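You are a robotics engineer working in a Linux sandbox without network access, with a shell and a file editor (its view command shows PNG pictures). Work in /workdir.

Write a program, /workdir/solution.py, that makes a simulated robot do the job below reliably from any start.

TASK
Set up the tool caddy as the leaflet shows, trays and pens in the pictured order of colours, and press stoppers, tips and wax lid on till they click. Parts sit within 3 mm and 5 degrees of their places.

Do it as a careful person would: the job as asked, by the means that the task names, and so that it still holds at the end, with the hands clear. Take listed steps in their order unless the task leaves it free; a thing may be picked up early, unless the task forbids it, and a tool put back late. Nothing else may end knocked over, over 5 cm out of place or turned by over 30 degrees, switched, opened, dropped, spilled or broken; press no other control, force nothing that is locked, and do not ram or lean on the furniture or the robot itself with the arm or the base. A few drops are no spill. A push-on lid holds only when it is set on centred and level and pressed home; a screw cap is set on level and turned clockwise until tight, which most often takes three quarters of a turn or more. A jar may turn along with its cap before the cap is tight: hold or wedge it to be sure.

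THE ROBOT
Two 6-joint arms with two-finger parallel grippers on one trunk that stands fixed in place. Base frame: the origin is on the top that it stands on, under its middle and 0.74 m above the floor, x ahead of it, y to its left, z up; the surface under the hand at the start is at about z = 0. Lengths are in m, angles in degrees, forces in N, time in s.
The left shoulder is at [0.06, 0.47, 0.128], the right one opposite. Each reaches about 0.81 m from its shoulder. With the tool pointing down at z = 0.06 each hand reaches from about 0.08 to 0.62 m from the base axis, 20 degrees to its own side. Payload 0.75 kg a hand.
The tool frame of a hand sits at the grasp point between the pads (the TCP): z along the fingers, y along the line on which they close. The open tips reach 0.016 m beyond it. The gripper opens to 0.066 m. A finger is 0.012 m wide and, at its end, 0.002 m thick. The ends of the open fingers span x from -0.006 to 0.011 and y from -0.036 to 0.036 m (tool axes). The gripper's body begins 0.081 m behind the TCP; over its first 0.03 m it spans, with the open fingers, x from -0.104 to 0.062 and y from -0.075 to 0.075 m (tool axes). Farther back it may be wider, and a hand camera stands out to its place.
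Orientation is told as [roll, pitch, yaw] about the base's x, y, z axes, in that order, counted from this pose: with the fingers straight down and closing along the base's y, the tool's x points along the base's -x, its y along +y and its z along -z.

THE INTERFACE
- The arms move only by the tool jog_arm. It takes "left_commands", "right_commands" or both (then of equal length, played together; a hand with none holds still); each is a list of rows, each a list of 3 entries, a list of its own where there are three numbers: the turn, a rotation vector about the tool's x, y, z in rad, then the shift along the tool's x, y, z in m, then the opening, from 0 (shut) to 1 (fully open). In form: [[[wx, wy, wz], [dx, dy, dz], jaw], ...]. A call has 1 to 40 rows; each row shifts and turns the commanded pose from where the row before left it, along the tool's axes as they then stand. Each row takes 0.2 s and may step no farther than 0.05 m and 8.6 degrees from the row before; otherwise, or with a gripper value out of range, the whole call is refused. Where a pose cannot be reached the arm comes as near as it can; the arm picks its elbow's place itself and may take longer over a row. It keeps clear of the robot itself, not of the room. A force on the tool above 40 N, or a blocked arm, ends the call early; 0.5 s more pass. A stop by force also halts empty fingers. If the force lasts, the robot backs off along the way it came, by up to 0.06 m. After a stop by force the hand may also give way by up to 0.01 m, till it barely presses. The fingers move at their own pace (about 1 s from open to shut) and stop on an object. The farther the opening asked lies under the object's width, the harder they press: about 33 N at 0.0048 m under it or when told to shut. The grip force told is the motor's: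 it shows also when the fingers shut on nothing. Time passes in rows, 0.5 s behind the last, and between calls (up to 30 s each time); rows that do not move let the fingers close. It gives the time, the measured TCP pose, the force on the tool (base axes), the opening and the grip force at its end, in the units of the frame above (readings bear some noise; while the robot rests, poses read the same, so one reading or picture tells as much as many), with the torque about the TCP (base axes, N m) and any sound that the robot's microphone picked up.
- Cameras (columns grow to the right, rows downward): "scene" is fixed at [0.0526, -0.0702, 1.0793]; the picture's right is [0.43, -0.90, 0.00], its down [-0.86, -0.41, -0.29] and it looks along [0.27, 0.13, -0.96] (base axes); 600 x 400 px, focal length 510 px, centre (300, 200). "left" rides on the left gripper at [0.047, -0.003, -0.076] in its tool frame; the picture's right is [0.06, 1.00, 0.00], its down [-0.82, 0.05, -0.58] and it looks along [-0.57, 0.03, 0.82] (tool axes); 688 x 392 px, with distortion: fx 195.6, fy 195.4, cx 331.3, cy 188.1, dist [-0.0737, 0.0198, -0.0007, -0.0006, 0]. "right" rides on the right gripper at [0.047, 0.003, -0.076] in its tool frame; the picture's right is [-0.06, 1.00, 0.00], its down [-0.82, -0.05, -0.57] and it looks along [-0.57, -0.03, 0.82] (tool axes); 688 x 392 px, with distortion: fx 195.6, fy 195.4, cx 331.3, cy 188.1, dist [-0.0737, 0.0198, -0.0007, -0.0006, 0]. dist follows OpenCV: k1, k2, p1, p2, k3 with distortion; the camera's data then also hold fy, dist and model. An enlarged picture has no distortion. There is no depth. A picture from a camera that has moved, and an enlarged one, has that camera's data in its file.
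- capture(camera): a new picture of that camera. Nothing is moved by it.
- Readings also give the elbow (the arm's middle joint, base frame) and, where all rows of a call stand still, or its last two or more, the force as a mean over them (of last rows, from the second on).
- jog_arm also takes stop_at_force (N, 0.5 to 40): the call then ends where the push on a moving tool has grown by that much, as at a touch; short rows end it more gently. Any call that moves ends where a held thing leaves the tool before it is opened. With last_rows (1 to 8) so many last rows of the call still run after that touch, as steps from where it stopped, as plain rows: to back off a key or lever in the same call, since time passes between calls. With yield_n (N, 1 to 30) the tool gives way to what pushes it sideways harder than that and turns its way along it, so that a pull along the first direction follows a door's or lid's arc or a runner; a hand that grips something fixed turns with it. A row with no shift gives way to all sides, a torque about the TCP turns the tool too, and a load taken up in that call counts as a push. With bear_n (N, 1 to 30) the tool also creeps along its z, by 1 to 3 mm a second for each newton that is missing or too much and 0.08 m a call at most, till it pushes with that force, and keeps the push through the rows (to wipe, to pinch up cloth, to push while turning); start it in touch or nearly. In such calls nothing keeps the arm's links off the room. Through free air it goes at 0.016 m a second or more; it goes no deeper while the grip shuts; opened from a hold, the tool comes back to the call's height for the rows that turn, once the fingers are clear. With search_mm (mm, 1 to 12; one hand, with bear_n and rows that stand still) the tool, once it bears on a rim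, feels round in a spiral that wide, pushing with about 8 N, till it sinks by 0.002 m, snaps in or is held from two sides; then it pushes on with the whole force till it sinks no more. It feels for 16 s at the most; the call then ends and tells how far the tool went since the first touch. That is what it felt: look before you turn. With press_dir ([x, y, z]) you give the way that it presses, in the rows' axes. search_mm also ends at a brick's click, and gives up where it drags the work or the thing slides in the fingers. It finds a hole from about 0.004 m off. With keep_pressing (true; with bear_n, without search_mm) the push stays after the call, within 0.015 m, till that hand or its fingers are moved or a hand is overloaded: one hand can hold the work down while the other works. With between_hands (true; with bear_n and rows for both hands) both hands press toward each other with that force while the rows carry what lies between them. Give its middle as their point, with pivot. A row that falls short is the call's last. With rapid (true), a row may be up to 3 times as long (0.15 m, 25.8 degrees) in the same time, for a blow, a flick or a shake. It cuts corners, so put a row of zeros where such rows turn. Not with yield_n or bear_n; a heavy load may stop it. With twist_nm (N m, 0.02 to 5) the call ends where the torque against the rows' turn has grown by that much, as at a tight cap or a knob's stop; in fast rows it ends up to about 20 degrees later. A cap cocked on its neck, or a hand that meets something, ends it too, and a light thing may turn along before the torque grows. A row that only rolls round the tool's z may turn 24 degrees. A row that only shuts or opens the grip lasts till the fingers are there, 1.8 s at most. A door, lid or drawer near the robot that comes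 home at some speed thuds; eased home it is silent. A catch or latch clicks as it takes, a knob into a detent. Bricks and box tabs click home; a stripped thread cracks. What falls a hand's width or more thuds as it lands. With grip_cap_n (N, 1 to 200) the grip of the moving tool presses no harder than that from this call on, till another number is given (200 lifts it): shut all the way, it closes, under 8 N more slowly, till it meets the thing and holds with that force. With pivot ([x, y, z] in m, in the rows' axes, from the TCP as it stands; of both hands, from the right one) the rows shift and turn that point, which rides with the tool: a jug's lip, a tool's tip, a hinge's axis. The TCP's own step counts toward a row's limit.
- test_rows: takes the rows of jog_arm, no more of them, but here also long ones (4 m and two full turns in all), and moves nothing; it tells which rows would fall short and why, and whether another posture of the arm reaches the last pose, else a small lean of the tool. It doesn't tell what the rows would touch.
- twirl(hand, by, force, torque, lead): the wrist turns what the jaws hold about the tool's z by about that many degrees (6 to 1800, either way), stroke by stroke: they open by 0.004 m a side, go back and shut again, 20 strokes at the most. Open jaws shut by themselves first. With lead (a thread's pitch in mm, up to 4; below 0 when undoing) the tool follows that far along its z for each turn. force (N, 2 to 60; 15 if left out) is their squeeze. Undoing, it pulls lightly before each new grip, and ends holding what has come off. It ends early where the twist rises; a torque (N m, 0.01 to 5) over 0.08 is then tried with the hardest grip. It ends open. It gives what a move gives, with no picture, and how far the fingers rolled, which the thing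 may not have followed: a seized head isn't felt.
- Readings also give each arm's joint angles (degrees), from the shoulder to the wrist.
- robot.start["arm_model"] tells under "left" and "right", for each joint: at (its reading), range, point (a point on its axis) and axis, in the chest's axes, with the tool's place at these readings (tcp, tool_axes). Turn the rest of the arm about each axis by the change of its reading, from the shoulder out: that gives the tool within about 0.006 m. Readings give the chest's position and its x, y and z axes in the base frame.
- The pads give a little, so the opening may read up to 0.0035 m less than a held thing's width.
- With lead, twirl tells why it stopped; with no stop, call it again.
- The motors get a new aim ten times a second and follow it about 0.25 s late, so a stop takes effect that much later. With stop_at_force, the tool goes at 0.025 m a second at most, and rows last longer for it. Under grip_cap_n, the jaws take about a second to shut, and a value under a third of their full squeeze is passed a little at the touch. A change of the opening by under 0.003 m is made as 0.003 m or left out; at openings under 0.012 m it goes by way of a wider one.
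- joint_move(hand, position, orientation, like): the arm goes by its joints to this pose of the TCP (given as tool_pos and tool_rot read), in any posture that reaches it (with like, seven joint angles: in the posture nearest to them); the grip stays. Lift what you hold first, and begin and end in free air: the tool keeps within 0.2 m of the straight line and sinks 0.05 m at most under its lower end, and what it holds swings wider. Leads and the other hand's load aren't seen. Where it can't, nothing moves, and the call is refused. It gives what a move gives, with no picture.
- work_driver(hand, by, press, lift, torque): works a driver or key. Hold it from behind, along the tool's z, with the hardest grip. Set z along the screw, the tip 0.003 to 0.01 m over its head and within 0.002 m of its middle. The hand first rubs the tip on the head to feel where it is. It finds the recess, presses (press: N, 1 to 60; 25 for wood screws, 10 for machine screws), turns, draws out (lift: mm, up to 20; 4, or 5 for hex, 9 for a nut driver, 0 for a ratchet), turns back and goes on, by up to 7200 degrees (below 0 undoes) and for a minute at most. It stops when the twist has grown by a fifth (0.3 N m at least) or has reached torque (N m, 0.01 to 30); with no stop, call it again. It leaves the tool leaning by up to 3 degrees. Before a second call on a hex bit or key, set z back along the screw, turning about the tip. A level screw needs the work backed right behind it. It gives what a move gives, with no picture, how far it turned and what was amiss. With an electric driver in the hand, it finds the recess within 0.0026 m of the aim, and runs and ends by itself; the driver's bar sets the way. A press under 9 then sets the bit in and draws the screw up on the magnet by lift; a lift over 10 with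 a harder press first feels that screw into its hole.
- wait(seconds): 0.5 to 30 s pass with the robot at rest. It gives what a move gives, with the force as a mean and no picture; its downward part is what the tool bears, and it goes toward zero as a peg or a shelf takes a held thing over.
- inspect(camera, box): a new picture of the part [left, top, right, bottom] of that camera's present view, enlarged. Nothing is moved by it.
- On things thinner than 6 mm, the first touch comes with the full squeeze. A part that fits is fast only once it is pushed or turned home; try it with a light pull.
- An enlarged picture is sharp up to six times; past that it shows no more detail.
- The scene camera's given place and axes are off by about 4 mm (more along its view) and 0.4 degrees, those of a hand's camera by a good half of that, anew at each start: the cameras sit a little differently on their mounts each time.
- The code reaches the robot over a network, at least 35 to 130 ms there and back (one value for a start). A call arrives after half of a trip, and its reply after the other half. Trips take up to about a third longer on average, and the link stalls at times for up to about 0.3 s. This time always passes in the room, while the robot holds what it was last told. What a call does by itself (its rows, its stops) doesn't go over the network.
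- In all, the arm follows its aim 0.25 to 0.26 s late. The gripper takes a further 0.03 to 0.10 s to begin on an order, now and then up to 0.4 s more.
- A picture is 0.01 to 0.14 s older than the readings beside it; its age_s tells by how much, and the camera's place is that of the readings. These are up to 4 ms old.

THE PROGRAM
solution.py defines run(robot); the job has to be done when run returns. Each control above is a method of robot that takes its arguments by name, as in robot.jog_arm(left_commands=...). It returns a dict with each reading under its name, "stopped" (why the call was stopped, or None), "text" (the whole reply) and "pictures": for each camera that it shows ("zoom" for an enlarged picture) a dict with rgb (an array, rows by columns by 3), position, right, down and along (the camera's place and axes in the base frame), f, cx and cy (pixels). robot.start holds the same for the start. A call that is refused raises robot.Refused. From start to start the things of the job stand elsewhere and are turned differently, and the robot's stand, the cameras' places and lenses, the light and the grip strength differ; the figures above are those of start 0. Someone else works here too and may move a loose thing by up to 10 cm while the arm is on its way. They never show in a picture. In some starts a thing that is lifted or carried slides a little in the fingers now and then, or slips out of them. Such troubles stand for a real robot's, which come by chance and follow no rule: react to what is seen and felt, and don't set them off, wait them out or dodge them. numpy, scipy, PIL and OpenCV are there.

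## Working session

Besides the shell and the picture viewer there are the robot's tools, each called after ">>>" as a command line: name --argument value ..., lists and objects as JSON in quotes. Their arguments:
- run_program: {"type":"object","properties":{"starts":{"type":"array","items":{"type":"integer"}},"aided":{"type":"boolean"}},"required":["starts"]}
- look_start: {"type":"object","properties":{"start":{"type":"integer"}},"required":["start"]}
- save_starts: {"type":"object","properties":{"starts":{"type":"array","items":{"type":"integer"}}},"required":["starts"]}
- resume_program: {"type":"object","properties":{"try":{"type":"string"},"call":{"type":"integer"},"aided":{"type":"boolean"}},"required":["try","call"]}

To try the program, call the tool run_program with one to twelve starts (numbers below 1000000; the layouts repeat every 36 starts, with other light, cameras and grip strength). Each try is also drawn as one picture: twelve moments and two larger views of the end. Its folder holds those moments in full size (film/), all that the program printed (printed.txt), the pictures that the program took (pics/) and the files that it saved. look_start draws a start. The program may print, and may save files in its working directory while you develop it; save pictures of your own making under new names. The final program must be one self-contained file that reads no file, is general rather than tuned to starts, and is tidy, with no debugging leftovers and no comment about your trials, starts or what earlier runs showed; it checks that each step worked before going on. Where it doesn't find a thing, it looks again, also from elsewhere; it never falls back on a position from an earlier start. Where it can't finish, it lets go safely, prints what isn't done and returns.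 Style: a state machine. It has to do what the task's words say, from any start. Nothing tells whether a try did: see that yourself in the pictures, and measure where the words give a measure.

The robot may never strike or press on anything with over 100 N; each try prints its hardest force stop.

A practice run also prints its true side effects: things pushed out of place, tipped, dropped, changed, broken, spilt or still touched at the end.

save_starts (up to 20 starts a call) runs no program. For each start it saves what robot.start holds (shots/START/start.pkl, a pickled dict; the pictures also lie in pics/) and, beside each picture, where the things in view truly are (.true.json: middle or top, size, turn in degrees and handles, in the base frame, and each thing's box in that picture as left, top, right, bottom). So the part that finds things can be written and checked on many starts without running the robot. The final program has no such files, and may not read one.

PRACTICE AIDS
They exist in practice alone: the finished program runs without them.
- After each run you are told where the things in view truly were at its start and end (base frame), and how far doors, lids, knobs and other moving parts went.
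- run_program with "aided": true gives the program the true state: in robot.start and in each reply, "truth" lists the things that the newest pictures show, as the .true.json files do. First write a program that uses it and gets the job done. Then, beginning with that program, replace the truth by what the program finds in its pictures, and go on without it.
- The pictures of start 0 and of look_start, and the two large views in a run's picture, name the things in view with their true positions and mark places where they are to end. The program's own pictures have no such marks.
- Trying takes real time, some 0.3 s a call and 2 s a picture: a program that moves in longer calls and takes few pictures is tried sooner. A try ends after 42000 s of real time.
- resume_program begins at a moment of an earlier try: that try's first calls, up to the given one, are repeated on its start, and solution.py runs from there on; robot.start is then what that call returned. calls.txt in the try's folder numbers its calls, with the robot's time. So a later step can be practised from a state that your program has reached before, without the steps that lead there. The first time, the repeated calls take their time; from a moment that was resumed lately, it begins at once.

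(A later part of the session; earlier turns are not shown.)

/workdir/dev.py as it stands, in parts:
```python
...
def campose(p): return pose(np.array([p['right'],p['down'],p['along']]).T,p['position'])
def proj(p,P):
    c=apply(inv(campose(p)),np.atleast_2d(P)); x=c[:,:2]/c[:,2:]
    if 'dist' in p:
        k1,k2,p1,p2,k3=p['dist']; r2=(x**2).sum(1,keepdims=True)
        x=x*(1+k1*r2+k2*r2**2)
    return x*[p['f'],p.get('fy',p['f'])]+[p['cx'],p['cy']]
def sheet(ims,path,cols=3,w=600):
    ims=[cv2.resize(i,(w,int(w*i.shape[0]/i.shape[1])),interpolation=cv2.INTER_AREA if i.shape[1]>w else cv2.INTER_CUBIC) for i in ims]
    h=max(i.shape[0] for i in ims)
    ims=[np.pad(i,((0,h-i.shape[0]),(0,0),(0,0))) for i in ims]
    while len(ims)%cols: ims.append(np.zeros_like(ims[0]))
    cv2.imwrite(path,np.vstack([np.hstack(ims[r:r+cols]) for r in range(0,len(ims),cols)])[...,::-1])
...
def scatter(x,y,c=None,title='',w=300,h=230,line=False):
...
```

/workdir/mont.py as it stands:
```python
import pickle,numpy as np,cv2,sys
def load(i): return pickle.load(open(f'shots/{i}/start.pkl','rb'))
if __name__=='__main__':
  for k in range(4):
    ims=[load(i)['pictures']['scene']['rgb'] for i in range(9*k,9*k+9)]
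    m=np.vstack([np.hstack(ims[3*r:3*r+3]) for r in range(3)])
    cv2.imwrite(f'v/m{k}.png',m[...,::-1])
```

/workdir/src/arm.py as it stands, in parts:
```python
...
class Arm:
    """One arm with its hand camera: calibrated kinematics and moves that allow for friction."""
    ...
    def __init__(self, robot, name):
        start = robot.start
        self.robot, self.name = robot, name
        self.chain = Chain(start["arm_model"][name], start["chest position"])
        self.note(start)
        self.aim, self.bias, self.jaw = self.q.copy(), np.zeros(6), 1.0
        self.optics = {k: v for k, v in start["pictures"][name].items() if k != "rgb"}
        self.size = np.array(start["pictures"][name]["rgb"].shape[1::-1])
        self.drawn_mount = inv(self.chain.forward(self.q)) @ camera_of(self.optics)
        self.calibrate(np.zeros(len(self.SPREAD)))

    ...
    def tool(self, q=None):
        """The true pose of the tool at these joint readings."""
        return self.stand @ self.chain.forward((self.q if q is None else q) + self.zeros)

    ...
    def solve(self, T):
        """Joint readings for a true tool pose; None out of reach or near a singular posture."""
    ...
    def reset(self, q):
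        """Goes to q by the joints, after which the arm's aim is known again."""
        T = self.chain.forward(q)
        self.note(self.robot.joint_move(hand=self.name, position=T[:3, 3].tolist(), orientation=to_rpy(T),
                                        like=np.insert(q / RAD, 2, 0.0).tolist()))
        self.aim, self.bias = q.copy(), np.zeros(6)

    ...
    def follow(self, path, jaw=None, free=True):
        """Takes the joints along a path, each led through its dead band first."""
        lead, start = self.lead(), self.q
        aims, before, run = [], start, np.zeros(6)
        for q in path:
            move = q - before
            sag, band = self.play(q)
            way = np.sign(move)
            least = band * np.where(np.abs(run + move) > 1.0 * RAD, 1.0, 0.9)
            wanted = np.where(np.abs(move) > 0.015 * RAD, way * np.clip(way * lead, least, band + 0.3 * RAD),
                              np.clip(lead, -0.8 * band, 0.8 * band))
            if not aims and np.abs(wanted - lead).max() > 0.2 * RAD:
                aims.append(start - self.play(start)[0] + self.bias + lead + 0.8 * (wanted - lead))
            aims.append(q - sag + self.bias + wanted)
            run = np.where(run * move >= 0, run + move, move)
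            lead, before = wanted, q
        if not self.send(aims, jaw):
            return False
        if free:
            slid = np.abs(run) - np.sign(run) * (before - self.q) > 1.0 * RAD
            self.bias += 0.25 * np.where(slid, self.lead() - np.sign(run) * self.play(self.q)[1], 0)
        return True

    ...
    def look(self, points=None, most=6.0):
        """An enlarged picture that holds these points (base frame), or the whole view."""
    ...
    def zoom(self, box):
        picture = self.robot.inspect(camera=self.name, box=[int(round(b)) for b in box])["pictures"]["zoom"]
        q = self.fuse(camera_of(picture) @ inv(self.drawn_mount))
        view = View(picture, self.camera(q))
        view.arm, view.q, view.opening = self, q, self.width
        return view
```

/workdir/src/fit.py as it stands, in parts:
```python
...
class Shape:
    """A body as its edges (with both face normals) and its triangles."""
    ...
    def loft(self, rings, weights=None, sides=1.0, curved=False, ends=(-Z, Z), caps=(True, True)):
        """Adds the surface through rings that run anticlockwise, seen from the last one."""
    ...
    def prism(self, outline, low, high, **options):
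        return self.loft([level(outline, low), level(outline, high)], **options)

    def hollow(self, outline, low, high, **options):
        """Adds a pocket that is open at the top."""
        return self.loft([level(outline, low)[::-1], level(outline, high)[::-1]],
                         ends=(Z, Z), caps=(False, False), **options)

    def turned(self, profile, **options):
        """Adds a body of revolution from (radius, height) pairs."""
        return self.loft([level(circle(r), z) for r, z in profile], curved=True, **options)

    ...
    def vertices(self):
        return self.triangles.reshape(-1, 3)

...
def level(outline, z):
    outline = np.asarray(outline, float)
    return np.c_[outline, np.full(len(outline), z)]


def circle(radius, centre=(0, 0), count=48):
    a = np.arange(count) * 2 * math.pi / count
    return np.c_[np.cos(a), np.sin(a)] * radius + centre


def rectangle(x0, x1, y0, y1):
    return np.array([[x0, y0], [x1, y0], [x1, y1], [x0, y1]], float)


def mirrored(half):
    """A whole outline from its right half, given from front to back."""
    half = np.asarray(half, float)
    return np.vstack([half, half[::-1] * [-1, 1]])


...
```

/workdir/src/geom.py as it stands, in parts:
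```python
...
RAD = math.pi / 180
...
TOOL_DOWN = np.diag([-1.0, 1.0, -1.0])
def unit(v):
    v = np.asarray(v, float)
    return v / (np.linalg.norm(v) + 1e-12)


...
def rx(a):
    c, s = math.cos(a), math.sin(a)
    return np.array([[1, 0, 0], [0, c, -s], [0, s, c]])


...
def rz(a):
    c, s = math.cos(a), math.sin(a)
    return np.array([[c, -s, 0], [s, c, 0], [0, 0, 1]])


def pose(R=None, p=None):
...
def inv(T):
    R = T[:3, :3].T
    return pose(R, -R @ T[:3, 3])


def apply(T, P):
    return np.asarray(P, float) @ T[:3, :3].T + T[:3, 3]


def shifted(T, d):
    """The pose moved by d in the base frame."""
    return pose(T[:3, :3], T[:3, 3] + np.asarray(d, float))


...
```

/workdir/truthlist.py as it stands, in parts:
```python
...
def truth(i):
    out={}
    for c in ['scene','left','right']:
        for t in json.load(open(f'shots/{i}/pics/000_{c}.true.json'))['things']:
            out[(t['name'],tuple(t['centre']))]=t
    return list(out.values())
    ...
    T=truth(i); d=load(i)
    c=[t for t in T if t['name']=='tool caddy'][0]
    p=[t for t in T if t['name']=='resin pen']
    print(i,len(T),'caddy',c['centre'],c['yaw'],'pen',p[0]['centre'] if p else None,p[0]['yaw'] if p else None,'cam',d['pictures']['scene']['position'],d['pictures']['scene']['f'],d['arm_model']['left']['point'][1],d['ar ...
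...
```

```bash
cd /workdir && python3 - <<'E'
s=open('src/arm.py').read()
s=s.replace("np.where(np.abs(run + move) > 1.0 * RAD, 1.0, self.F)","np.where(np.abs(run + move) > 1.0 * RAD, 1.0, 0.9)")
s=s.replace("self.MIN * RAD","0.015 * RAD").replace("-band * self.H, band * self.H","-0.8 * band, 0.8 * band").replace("self.TAKE and ","")
open('src/arm.py','w').write(s)
E
cat > t1.py <<'E'
from shapes_dev import *
from mont import load
rows=[]; names=['tool caddy','spouted tray','resin pen','wax pot','spout stopper','placer tip','wax pot lid']; tabs=[]
for i in range(36):
    d=load(i)
    for c in ('left','right'):
        p=d['pictures'][c]; im=p['rgb'].astype(float)
        P=np.c_[np.random.uniform(.1,.5,3000),np.random.uniform(-.45,.6,3000),np.zeros(3000)]
        C=apply(inv(campose(p)),P); P=P[(C[:,2]>0.1)&(np.abs(C[:,0]/C[:,2])<1.5)]
        uv=proj(p,P).astype(int); uv=uv[(uv[:,0]>0)&(uv[:,0]<687)&(uv[:,1]>0)&(uv[:,1]<150)]
        tab=np.median(im[uv[:,1],uv[:,0]],0); tabs.append(tab)
        for t in json.load(open(f'shots/{i}/pics/000_{c}.true.json'))['things']:
            if 'box' not in t: continue
            l,tp,r,b=t['box']; px=im[tp:b+1,l:r+1].reshape(-1,3)/tab
            if len(px)<80: continue
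            k=names.index(t['name']); sat=px.max(1)-px.min(1)
            sel=px[np.argsort(-(px.mean(1) if k==5 else sat))[:len(px)//4]]
            rows.append(np.r_[k,np.median(sel,0)])
A=np.array(rows); hsv=cv2.cvtColor(A[None,:,1:].astype(np.float32),cv2.COLOR_RGB2HSV)[0]
print(np.array(tabs).min(0),np.array(tabs).max(0),np.array(tabs)[:8])
h=(hsv[:,0]+60)%360-60
sheet([scatter(h,hsv[:,1],A[:,0],'hue/sat blue=caddy/lid red=tray green=pen orange=pot purple=stopper teal=tip',w=900,h=500),scatter(h,hsv[:,2],A[:,0],'hue/val',w=900,h=500)],'v/a.png',2,900)
for k,n in enumerate(names):
    m=A[:,0]==k
    if k in(1,2):
        for lo,hi in((-60,0),(0,60),(90,160),(160,200),(200,250),(250,300)):
            mm=m&(h>lo)&(h<hi)&(hsv[:,1]>.25)
            if mm.sum()>2: print(n,mm.sum(),np.percentile(h[mm],[2,50,98]).round(),np.percentile(hsv[mm,1],[2,50,98]).round(2),np.percentile(hsv[mm,2],[2,50,98]).round(2))
    else: print(n,m.sum(),np.percentile(h[m],[2,50,98]).round(),np.percentile(hsv[m,1],[2,50,98]).round(2),np.percentile(hsv[m,2],[2,50,98]).round(2))
E
python3 t1.py
```

```text
[110.  94.  80.] [193.  158.  144.5] [[141.  105.5  92. ]
 [148.  118.  105. ]
 [137.  102.   91. ]
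 [133.5 116.  107. ]
 [150.  132.  116. ]
 [193.  156.  130.5]
 [125.  106.   98. ]
 [133.  118.  105. ]]
tool caddy 26 [ 29.  32. 228.] [0.22 0.46 0.52] [1.07 1.12 1.43]
spouted tray 34 [-52. -35. -28.] [0.37 0.47 0.53] [0.86 1.34 1.56]
spouted tray 35 [125. 130. 137.] [0.52 0.71 0.78] [0.5  0.9  1.23]
spouted tray 39 [202. 227. 228.] [0.27 0.79 0.86] [0.76 1.34 1.99]
resin pen 25 [25. 27. 43.] [0.41 0.67 0.8 ] [0.44 1.5  1.76]
resin pen 17 [169. 184. 199.] [0.31 0.56 0.74] [0.91 1.24 1.68]
resin pen 16 [210. 229. 248.] [0.27 0.44 0.82] [1.13 1.56 1.87]
resin pen 11 [253. 267. 275.] [0.45 0.56 0.66] [1.22 1.34 1.77]
wax pot 34 [-25. -13. 171.] [0.06 0.57 0.65] [0.17 1.47 1.71]
spout stopper 189 [ 49.  58. 202.] [0.11 0.73 0.95] [0.18 1.61 1.98]
placer tip 120 [ 65. 189. 219.] [0.03 0.11 0.35] [0.21 1.69 2.33]
wax pot lid 9 [-3. -1.  0.] [0.64 0.75 0.8 ] [1.06 1.43 1.52]
```

View /workdir/v/a.png

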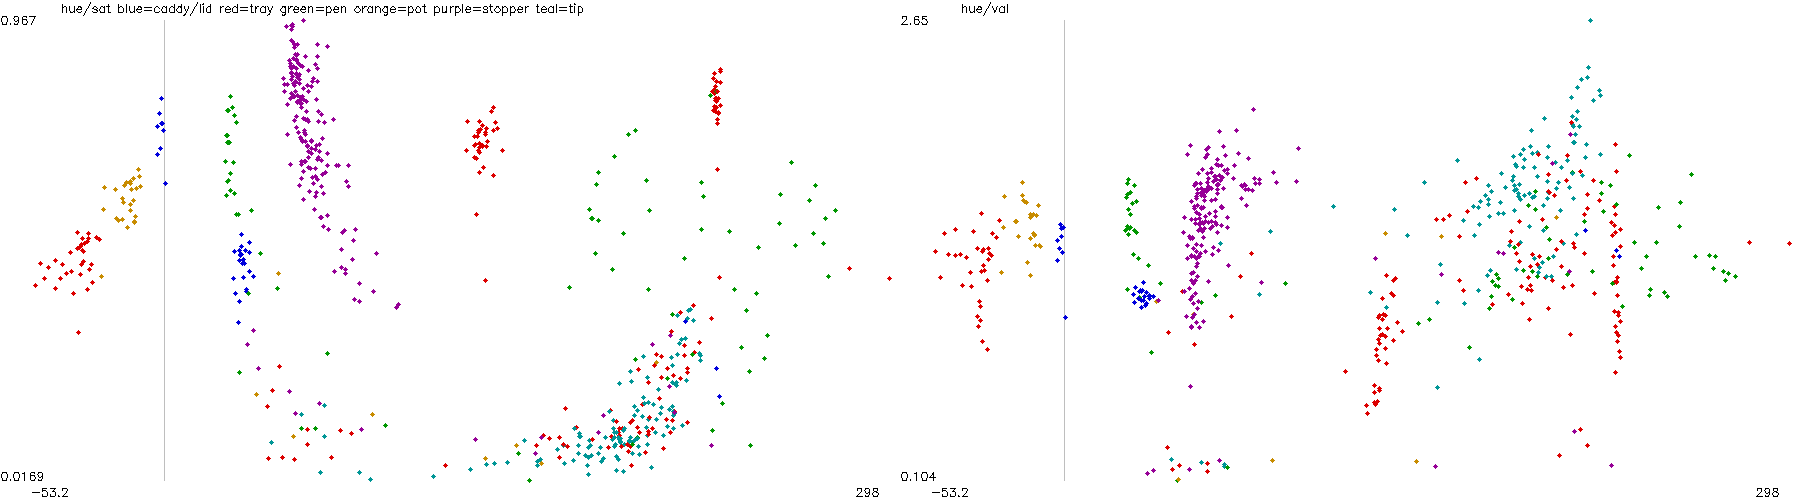

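```bash
cd /workdir && cat > t1.py <<'E'
from shapes_dev import *
L=pickle.load(open('runs/010_start3/log.pkl','rb')); ims=[]
for h,q,r in L['views'][::6]:
    im=r['pictures']['zoom']['rgb']; ims.append(im)
    px=im.reshape(-1,3).astype(float); sat=(px.max(1)-px.min(1))/px.max(1); m=(sat<0.25)&(px.max(1)>80)
    t=np.median(px[m],0); c=np.median(px[(sat>0.45)],0); print(h,t,(t/t[1]).round(3),(c/t).round(2),px.mean().round())
L6=pickle.load(open('log6.pkl','rb')); print(len(L6),type(L6[0]),[k for k in L6[0]] if isinstance(L6[0],dict) else '')
sheet(ims[:12],'v/a.png',4,400)
E
python3 t1.py
```

```text
left [121. 111. 101.] [1.09 1.   0.91] [1.12 0.78 0.55] 91.0
left [126. 115. 105.] [1.096 1.    0.913] [1.02 0.71 0.5 ] 81.0
left [137. 127. 116.] [1.079 1.    0.913] [1.02 0.72 0.5 ] 92.0
left [138. 128. 118.] [1.078 1.    0.922] [0.97 0.66 0.42] 100.0
left [129. 118. 108.] [1.093 1.    0.915] [1.02 0.7  0.48] 95.0
left [126. 116. 105.] [1.086 1.    0.905] [0.98 0.67 0.44] 84.0
left [113. 103.  93.] [1.097 1.    0.903] [1.1  0.78 0.53] 90.0
left [124. 113. 103.] [1.097 1.    0.912] [1.11 0.78 0.55] 85.0
right [160. 151. 135.] [1.06  1.    0.894] [1.08 0.76 0.53] 114.0
right [151. 143. 128.] [1.056 1.    0.895] [1.07 0.76 0.53] 110.0
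right [155. 146. 131.] [1.062 1.    0.897] [1.02 0.74 0.53] 111.0
right [166. 156. 140.] [1.064 1.    0.897] [1.08 0.79 0.59] 118.0
right [145. 136. 123.] [1.066 1.    0.904] [1.01 0.72 0.51] 100.0
right [150. 140. 126.] [1.071 1.    0.9  ] [1.05 0.76 0.52] 103.0
right [142. 131. 117.] [1.084 1.    0.893] [1.1  0.79 0.54] 99.0
35 <class 'dict'> ['tag', 'h', 'cmd', 'r', 'full', 'zoom']/workdir/t1.py:5: RuntimeWarning: invalid value encountered in divide
  px=im.reshape(-1,3).astype(float); sat=(px.max(1)-px.min(1))/px.max(1); m=(sat<0.25)&(px.max(1)>80)
```

View /workdir/v/a.png

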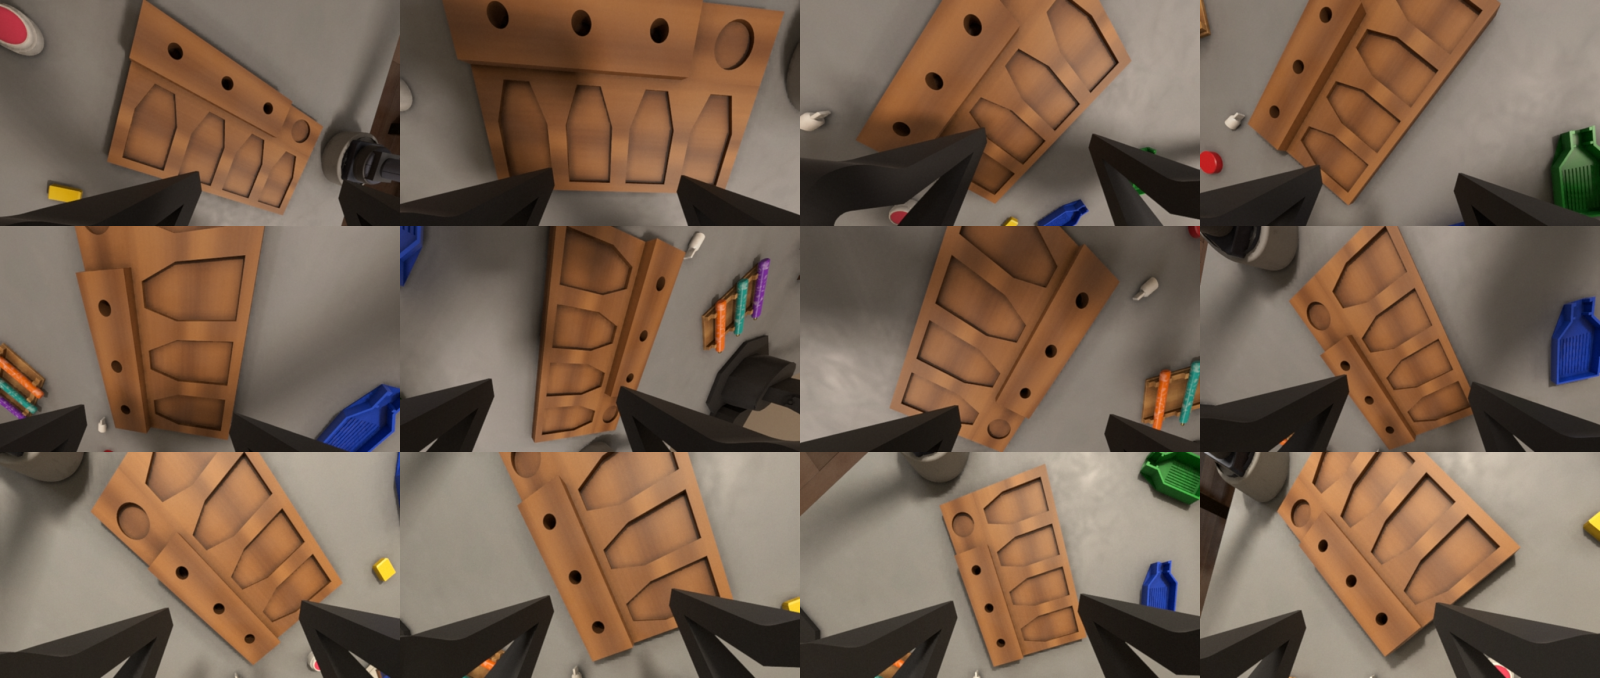

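```bash
cd /workdir && cat > src/parts.py <<'E'
from fit import *

# ---------------------------------------------------- the things of the job

MM = 0.001
POCKET_FLOOR = 0.012
HOLE_FLOOR = 0.008
TRAY_SEATS = [pose(None, [x * MM, -0.026, POCKET_FLOOR]) for x in (-96, -32, 32, 96)]
PEN_SEATS = [pose(None, [x * MM, 0.058, HOLE_FLOOR]) for x in (-96, -36, 24)]
POT_SEAT = pose(None, [0.096, 0.058, POCKET_FLOOR])
STOPPER_SEAT = pose(None, [0, 0.0371, 0.002])
LID_SEAT = pose(None, [0, 0, 0.0145])
TIP_SEAT = pose(None, [0, 0, 0.103])


def caddy_shape():
    shape = Shape().prism(rectangle(-132, 132, -83, 83) * MM, 0, 0.018, weights=[0.5, 1], caps=(False, False))
    shape.prism(rectangle(-132, 54, 30, 83) * MM, 0.018, 0.034, weights=[0.5, 1], ends=(Z, Z))
    pocket = mirrored([[23.15, -46.6], [23.15, 12.25], [10.9, 46.65]]) * MM
    for seat in TRAY_SEATS:
        shape.hollow(pocket + seat[:2, 3], POCKET_FLOOR, 0.018)
    for seat in PEN_SEATS:
        shape.hollow(circle(0.00735, seat[:2, 3]), HOLE_FLOOR, 0.034, curved=True, sides=0, weights=[0, 1])
    return shape.hollow(circle(0.01755, POT_SEAT[:2, 3]), POCKET_FLOOR, 0.018, curved=True, sides=0)


def tray_shape():
    base = mirrored([[22.6, -46], [22.6, 12], [10.5, 46]]) * MM
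    wall = mirrored([[22.6, -46], [22.6, 12], [10.55, 28.1], [10.55, 46], [6.05, 46], [6.05, 42.6],
                     [8.45, 42.6], [8.45, 31.7], [6.05, 31.7], [6.05, 29.35], [8.45, 29.35],
                     [8.46, 27.4], [20.5, 11.4], [20.5, -43.8]]) * MM
    shape = Shape().prism(base, 0, 0.002, weights=[0.6, 0.3], sides=0, caps=(False, False))
    return shape.prism(wall, 0.002, 0.017, weights=[0.3, 1], sides=0.5, ends=(Z, Z), caps=(False, False))


def stopper_shape():
    rings = [(6.8, 3.7, 0), (8.1, 5, 2.05), (8.1, 5, 27), (7.0, 3.6, 28)]
    return Shape().loft([level(rectangle(-x, x, -y, y), z) * MM for x, y, z in rings])


def tip_shape():
    shape = Shape().turned(np.array([(3.1, 1.2), (4.56, 0), (7, 0), (7, 13.06), (4.96, 16.04)]) * MM,
                           weights=[1, 1, 1, 0.5, 1])
    return shape.prism(rectangle(-5.34, 5.34, -1.45, 1.45) * MM, 0.01604, 0.0258, weights=[0, 1])


def pot_shape():
    profile = np.array([(17, 0), (17, 14.05), (15, 14.06), (15, 19), (14.04, 20.1), (12.86, 20.11)]) * MM
    return Shape().turned(profile, weights=[1, 1, 0.01, 0.01, 1, 1])


def lid_shape():
    return Shape().turned(np.array([(17.5, 0), (17.5, 10), (16.3, 11)]) * MM)


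def pen_shape():
    shape = Shape().turned(np.array([(4.65, 0), (6.9, 2), (6.9, 100), (6.1, 103)]) * MM, weights=[1, -1, -1, 1])
    return shape.turned(np.array([(2.9, 103), (2.9, 109.5), (2.3, 111.2), (1, 112)]) * MM, weights=[0, -1, -1, -1])


class Kind:
    """A sort of thing: its shape, colours and the number of its turns about z that look alike."""

    def __init__(self, name, shape, colours, turns):
        self.name, self.shape, self.colours, self.turns = name, shape, colours, turns
        self.group = [(shape, np.eye(4))]
        low, high = shape.vertices.min(0), shape.vertices.max(0)
        self.middle, self.half = (low + high) / 2, (high - low) / 2
        self.corners = box_points(low, high, 1.0)
        self.hull = np.unique(shape.vertices, axis=0)

    def resting(self, R, middle, floor=0.0):
        """The pose with this orientation that has its middle over a point and rests at floor."""
        T = pose(R, np.r_[middle[:2], 0] - R @ self.middle)
        return shifted(T, Z * (floor - apply(T, self.hull)[:, 2].min()))


def box_points(low, high, spacing):
    """Points over the surface of a box, its corners included."""
    axes = [np.linspace(a, b, math.ceil((b - a) / spacing) + 1) for a, b in zip(low, high)]
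    grid = np.stack(np.meshgrid(*axes), -1).reshape(-1, 3)
    return grid[(np.isclose(grid, low) | np.isclose(grid, high)).any(1)]


ROUND = 12
CADDY = Kind("caddy", caddy_shape(), ["wood"], 1)
TRAY = Kind("tray", tray_shape(), ["green", "white", "pink", "blue"], 1)
STOPPER = Kind("stopper", stopper_shape(), ["yellow"] * 4, 2)
POT = Kind("wax pot", pot_shape(), ["wax"], ROUND)
LID = Kind("lid", lid_shape(), ["red"], ROUND)
PEN = Kind("pen", pen_shape(), ["purple", "orange", "teal"], ROUND)
TIP = Kind("tip", tip_shape(), ["white"] * 3, 2)

# ------------------------------------------------------------------ the hand

FINGER_END = np.array([0.0037, 0, 0.0153])
# Sections of a finger: z, the span in x, and its inner and outer face beyond the opening.
FINGER = np.array([(15.3, -1.3, 8.7, -0.2, 1.4), (-20, -14.3, 15.5, 3.4, 17.8),
                   (-45, -29, 29, 6, 28), (-80, -24, 24, 8, 28)]) * MM
HAND_BOXES = np.array([[(-25, -78, -104), (25, 78, -80)], [(25, -14, -104), (61, 14, -78)],
                       [(-47, -35, -200), (27, 35, -104)], [(-106, -27, -148), (-47, 27, -106)]]) * MM


def finger_corners(opening, side, heights=FINGER[:, 0]):
    x0, x1, inner, outer = (np.interp(-heights, -FINGER[:, 0], FINGER[:, k]) for k in range(1, 5))
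    return np.vstack([np.c_[x, side * (opening / 2 + y), heights] for x in (x0, x1) for y in (inner, outer)])
E
cat >> src/arm.py <<'E'
E
cat > solution.py <<'E'
import sys,time; sys.path.insert(0,'/workdir')
from dev import *
from arm import *
from parts import *
def aimed(arm,eye,target,up):
    z=unit(np.asarray(target,float)-eye); x=unit(np.cross(z,up)); R=np.c_[x,np.cross(z,x),z]
    return pose(R@rx(-27*RAD),eye)@inv(arm.mount)
def run(robot):
    rng=np.random.default_rng(1); t0=time.time()
    arms=[Arm(robot,'left'),Arm(robot,'right')]
    c=[t for t in robot.start['truth'] if t['name']=='tool caddy'][0]
    C=pose(rz(c['yaw']*RAD),c['centre'][:2]+[0]); log=dict(C=C,start={k:v for k,v in robot.start.items()},views=[])
    park=[a.solve(pose(TOOL_DOWN,[0.33,a.chain.shoulder[1],0.3])) for a in arms]
    for a,q in zip(arms,park): a.reset(q)
    def keep(tag,v):
        log['views'].append(dict(tag=tag,h=v.arm.name,q=v.q,opening=v.opening,pic=dict(rgb=v.rgb,f=v.f,cx=v.centre[0]+.5,cy=v.centre[1]+.5)))
    for a,qp in zip(arms,park):
        y=0.33 if a.name=='left' else -0.25
        for ex,tx in ((0.2,0.06),(0.27,0.25),(0.38,0.43),(0.45,0.61)):
            q=a.solve(aimed(a,np.array([ex,y,0.39]),[tx,y,0],-X))
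            if q is None: print('no',a.name,ex); continue
            a.follow([q,q]); print(np.round(q/RAD),a.tool()[:3,3])
            for l in (20,214,408): keep('survey',a.zoom([l,0,l+260,148]))
        q=a.solve(aimed(a,np.array([0.2,a.chain.side*0.15,0.42]),[0.56,0.05,0.12],-X))
        if q is not None: a.follow([q,q]); keep('leaf',a.zoom([130,0,550,239]))
        qs=[]
        while len(qs)<60:
            tilt=rng.uniform(0,50)*RAD; az=rng.uniform(-180,180)*RAD
            d=np.array([math.sin(tilt)*math.cos(az),math.sin(tilt)*math.sin(az),math.cos(tilt)])
            T=aimed(a,C[:3,3]+d*rng.uniform(0.24,0.36),C[:3,3],rz(rng.uniform(-3.2,3.2))@X)
            q=a.solve(T)
            if q is None: continue
            body=apply(T,[[x,y,z] for x in(-.104,.062) for y in(-.075,.075) for z in (-.081,-.2)]+[[0,0,.016]])
            if body[:,2].min()<0.12 or (body[:,0]-0.58*np.minimum(body[:,2],.3)).max()>0.39 or body[:,0].min()<0.1: continue
            qs.append(q)
        ch=[qs[0]]
        while len(ch)<7: ch.append(max(qs,key=lambda q:min(np.linalg.norm((q-p)*[2,2,1,1,1,.5]) for p in ch)))
        for q in sorted(ch,key=lambda q:q[5]):
            a.follow([q,q]); keep('cal',a.look(apply(C,CADDY.corners*[1.2,1.3,1])))
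        a.follow([qp])
    pickle.dump(log,open('log.pkl','wb')); print(time.time()-t0)
E
cat > t1.py <<'E'
from dev import *
from arm import *
from mont import load
from solution import aimed
class R: start=load(0)
for n in ('left','right'):
    a=Arm(R,n); y=0.33 if a.name=='left' else -0.25
    for ex,tx in ((0.2,0.06),(0.27,0.25),(0.38,0.43),(0.45,0.61)):
        for up in (X,-X):
            T=aimed(a,np.array([ex,y,0.39]),[tx,y,0],up); q=a.chain.solve(T); print(n,ex,up[0],None if q is None else (q/RAD).round(),T[:3,3],a.solve(T) is not None)
    for up in (X,-X):
        T=aimed(a,np.array([0.2,a.chain.side*0.15,0.42]),[0.56,0.05,0.12],up); q=a.chain.solve(T); print(n,None if q is None else (q/RAD).round(),T[:3,3],a.solve(T) is not None)
E
python3 t1.py
```

```text
left 0.2 1.0 [  50.  -30.  100.   10.  117. -130.] [0.1387 0.3293 0.3254] True
left 0.2 -1.0 [ 30. -15.  96.  16. 122.  32.] [0.2062 0.3307 0.3012] False
left 0.27 1.0 [  43.  -27.  100.   -4.  103. -142.] [0.23   0.3293 0.3104] True
left 0.27 -1.0 [ 26.  -7.  84.   5. 113.  25.] [0.3016 0.3307 0.3068] True
left 0.38 1.0 [  30.  -14.   92.   -8.   89. -154.] [0.3548 0.3293 0.3046] True
left 0.38 -1.0 [ 21.  10.  60.   0. 111.  17.] [0.4259 0.3307 0.3137] True
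left 0.45 1.0 [  26.   -7.   90.  -14.   70. -156.] [0.4478 0.3293 0.301 ] True
left 0.45 -1.0 [ 19.  20.  43.  -5. 103.  14.] [0.5141 0.3307 0.3282] True
left None [ 0.2322 -0.1045  0.3506] False
left None [ 0.283  -0.1315  0.3934] False
right 0.2 1.0 [  62.  -18.   91.   11.  112. -118.] [ 0.1379 -0.2511  0.3243] True
right 0.2 -1.0 [ 43.  -6.  87.  21. 118.  46.] [ 0.2061 -0.2489  0.2998] True
right 0.27 1.0 [  55.  -16.   91.   -4.  101. -129.] [ 0.2296 -0.2511  0.3092] True
right 0.27 -1.0 [ 38.   1.  74.   7. 113.  37.] [ 0.302  -0.2489  0.3054] True
right 0.38 1.0 [  42.   -5.   83.  -10.   91. -142.] [ 0.3546 -0.2511  0.3033] True
right 0.38 -1.0 [ 31.  19.  47.   0. 115.  28.] [ 0.4265 -0.2489  0.3125] True
right 0.45 1.0 [  37.    1.   81.  -19.   74. -145.] [ 0.4479 -0.2511  0.2996] True
right 0.45 -1.0 None [ 0.515  -0.2489  0.3272] False
right None [0.2383 0.1231 0.3427] False
right None [0.2861 0.1424 0.3936] False
```

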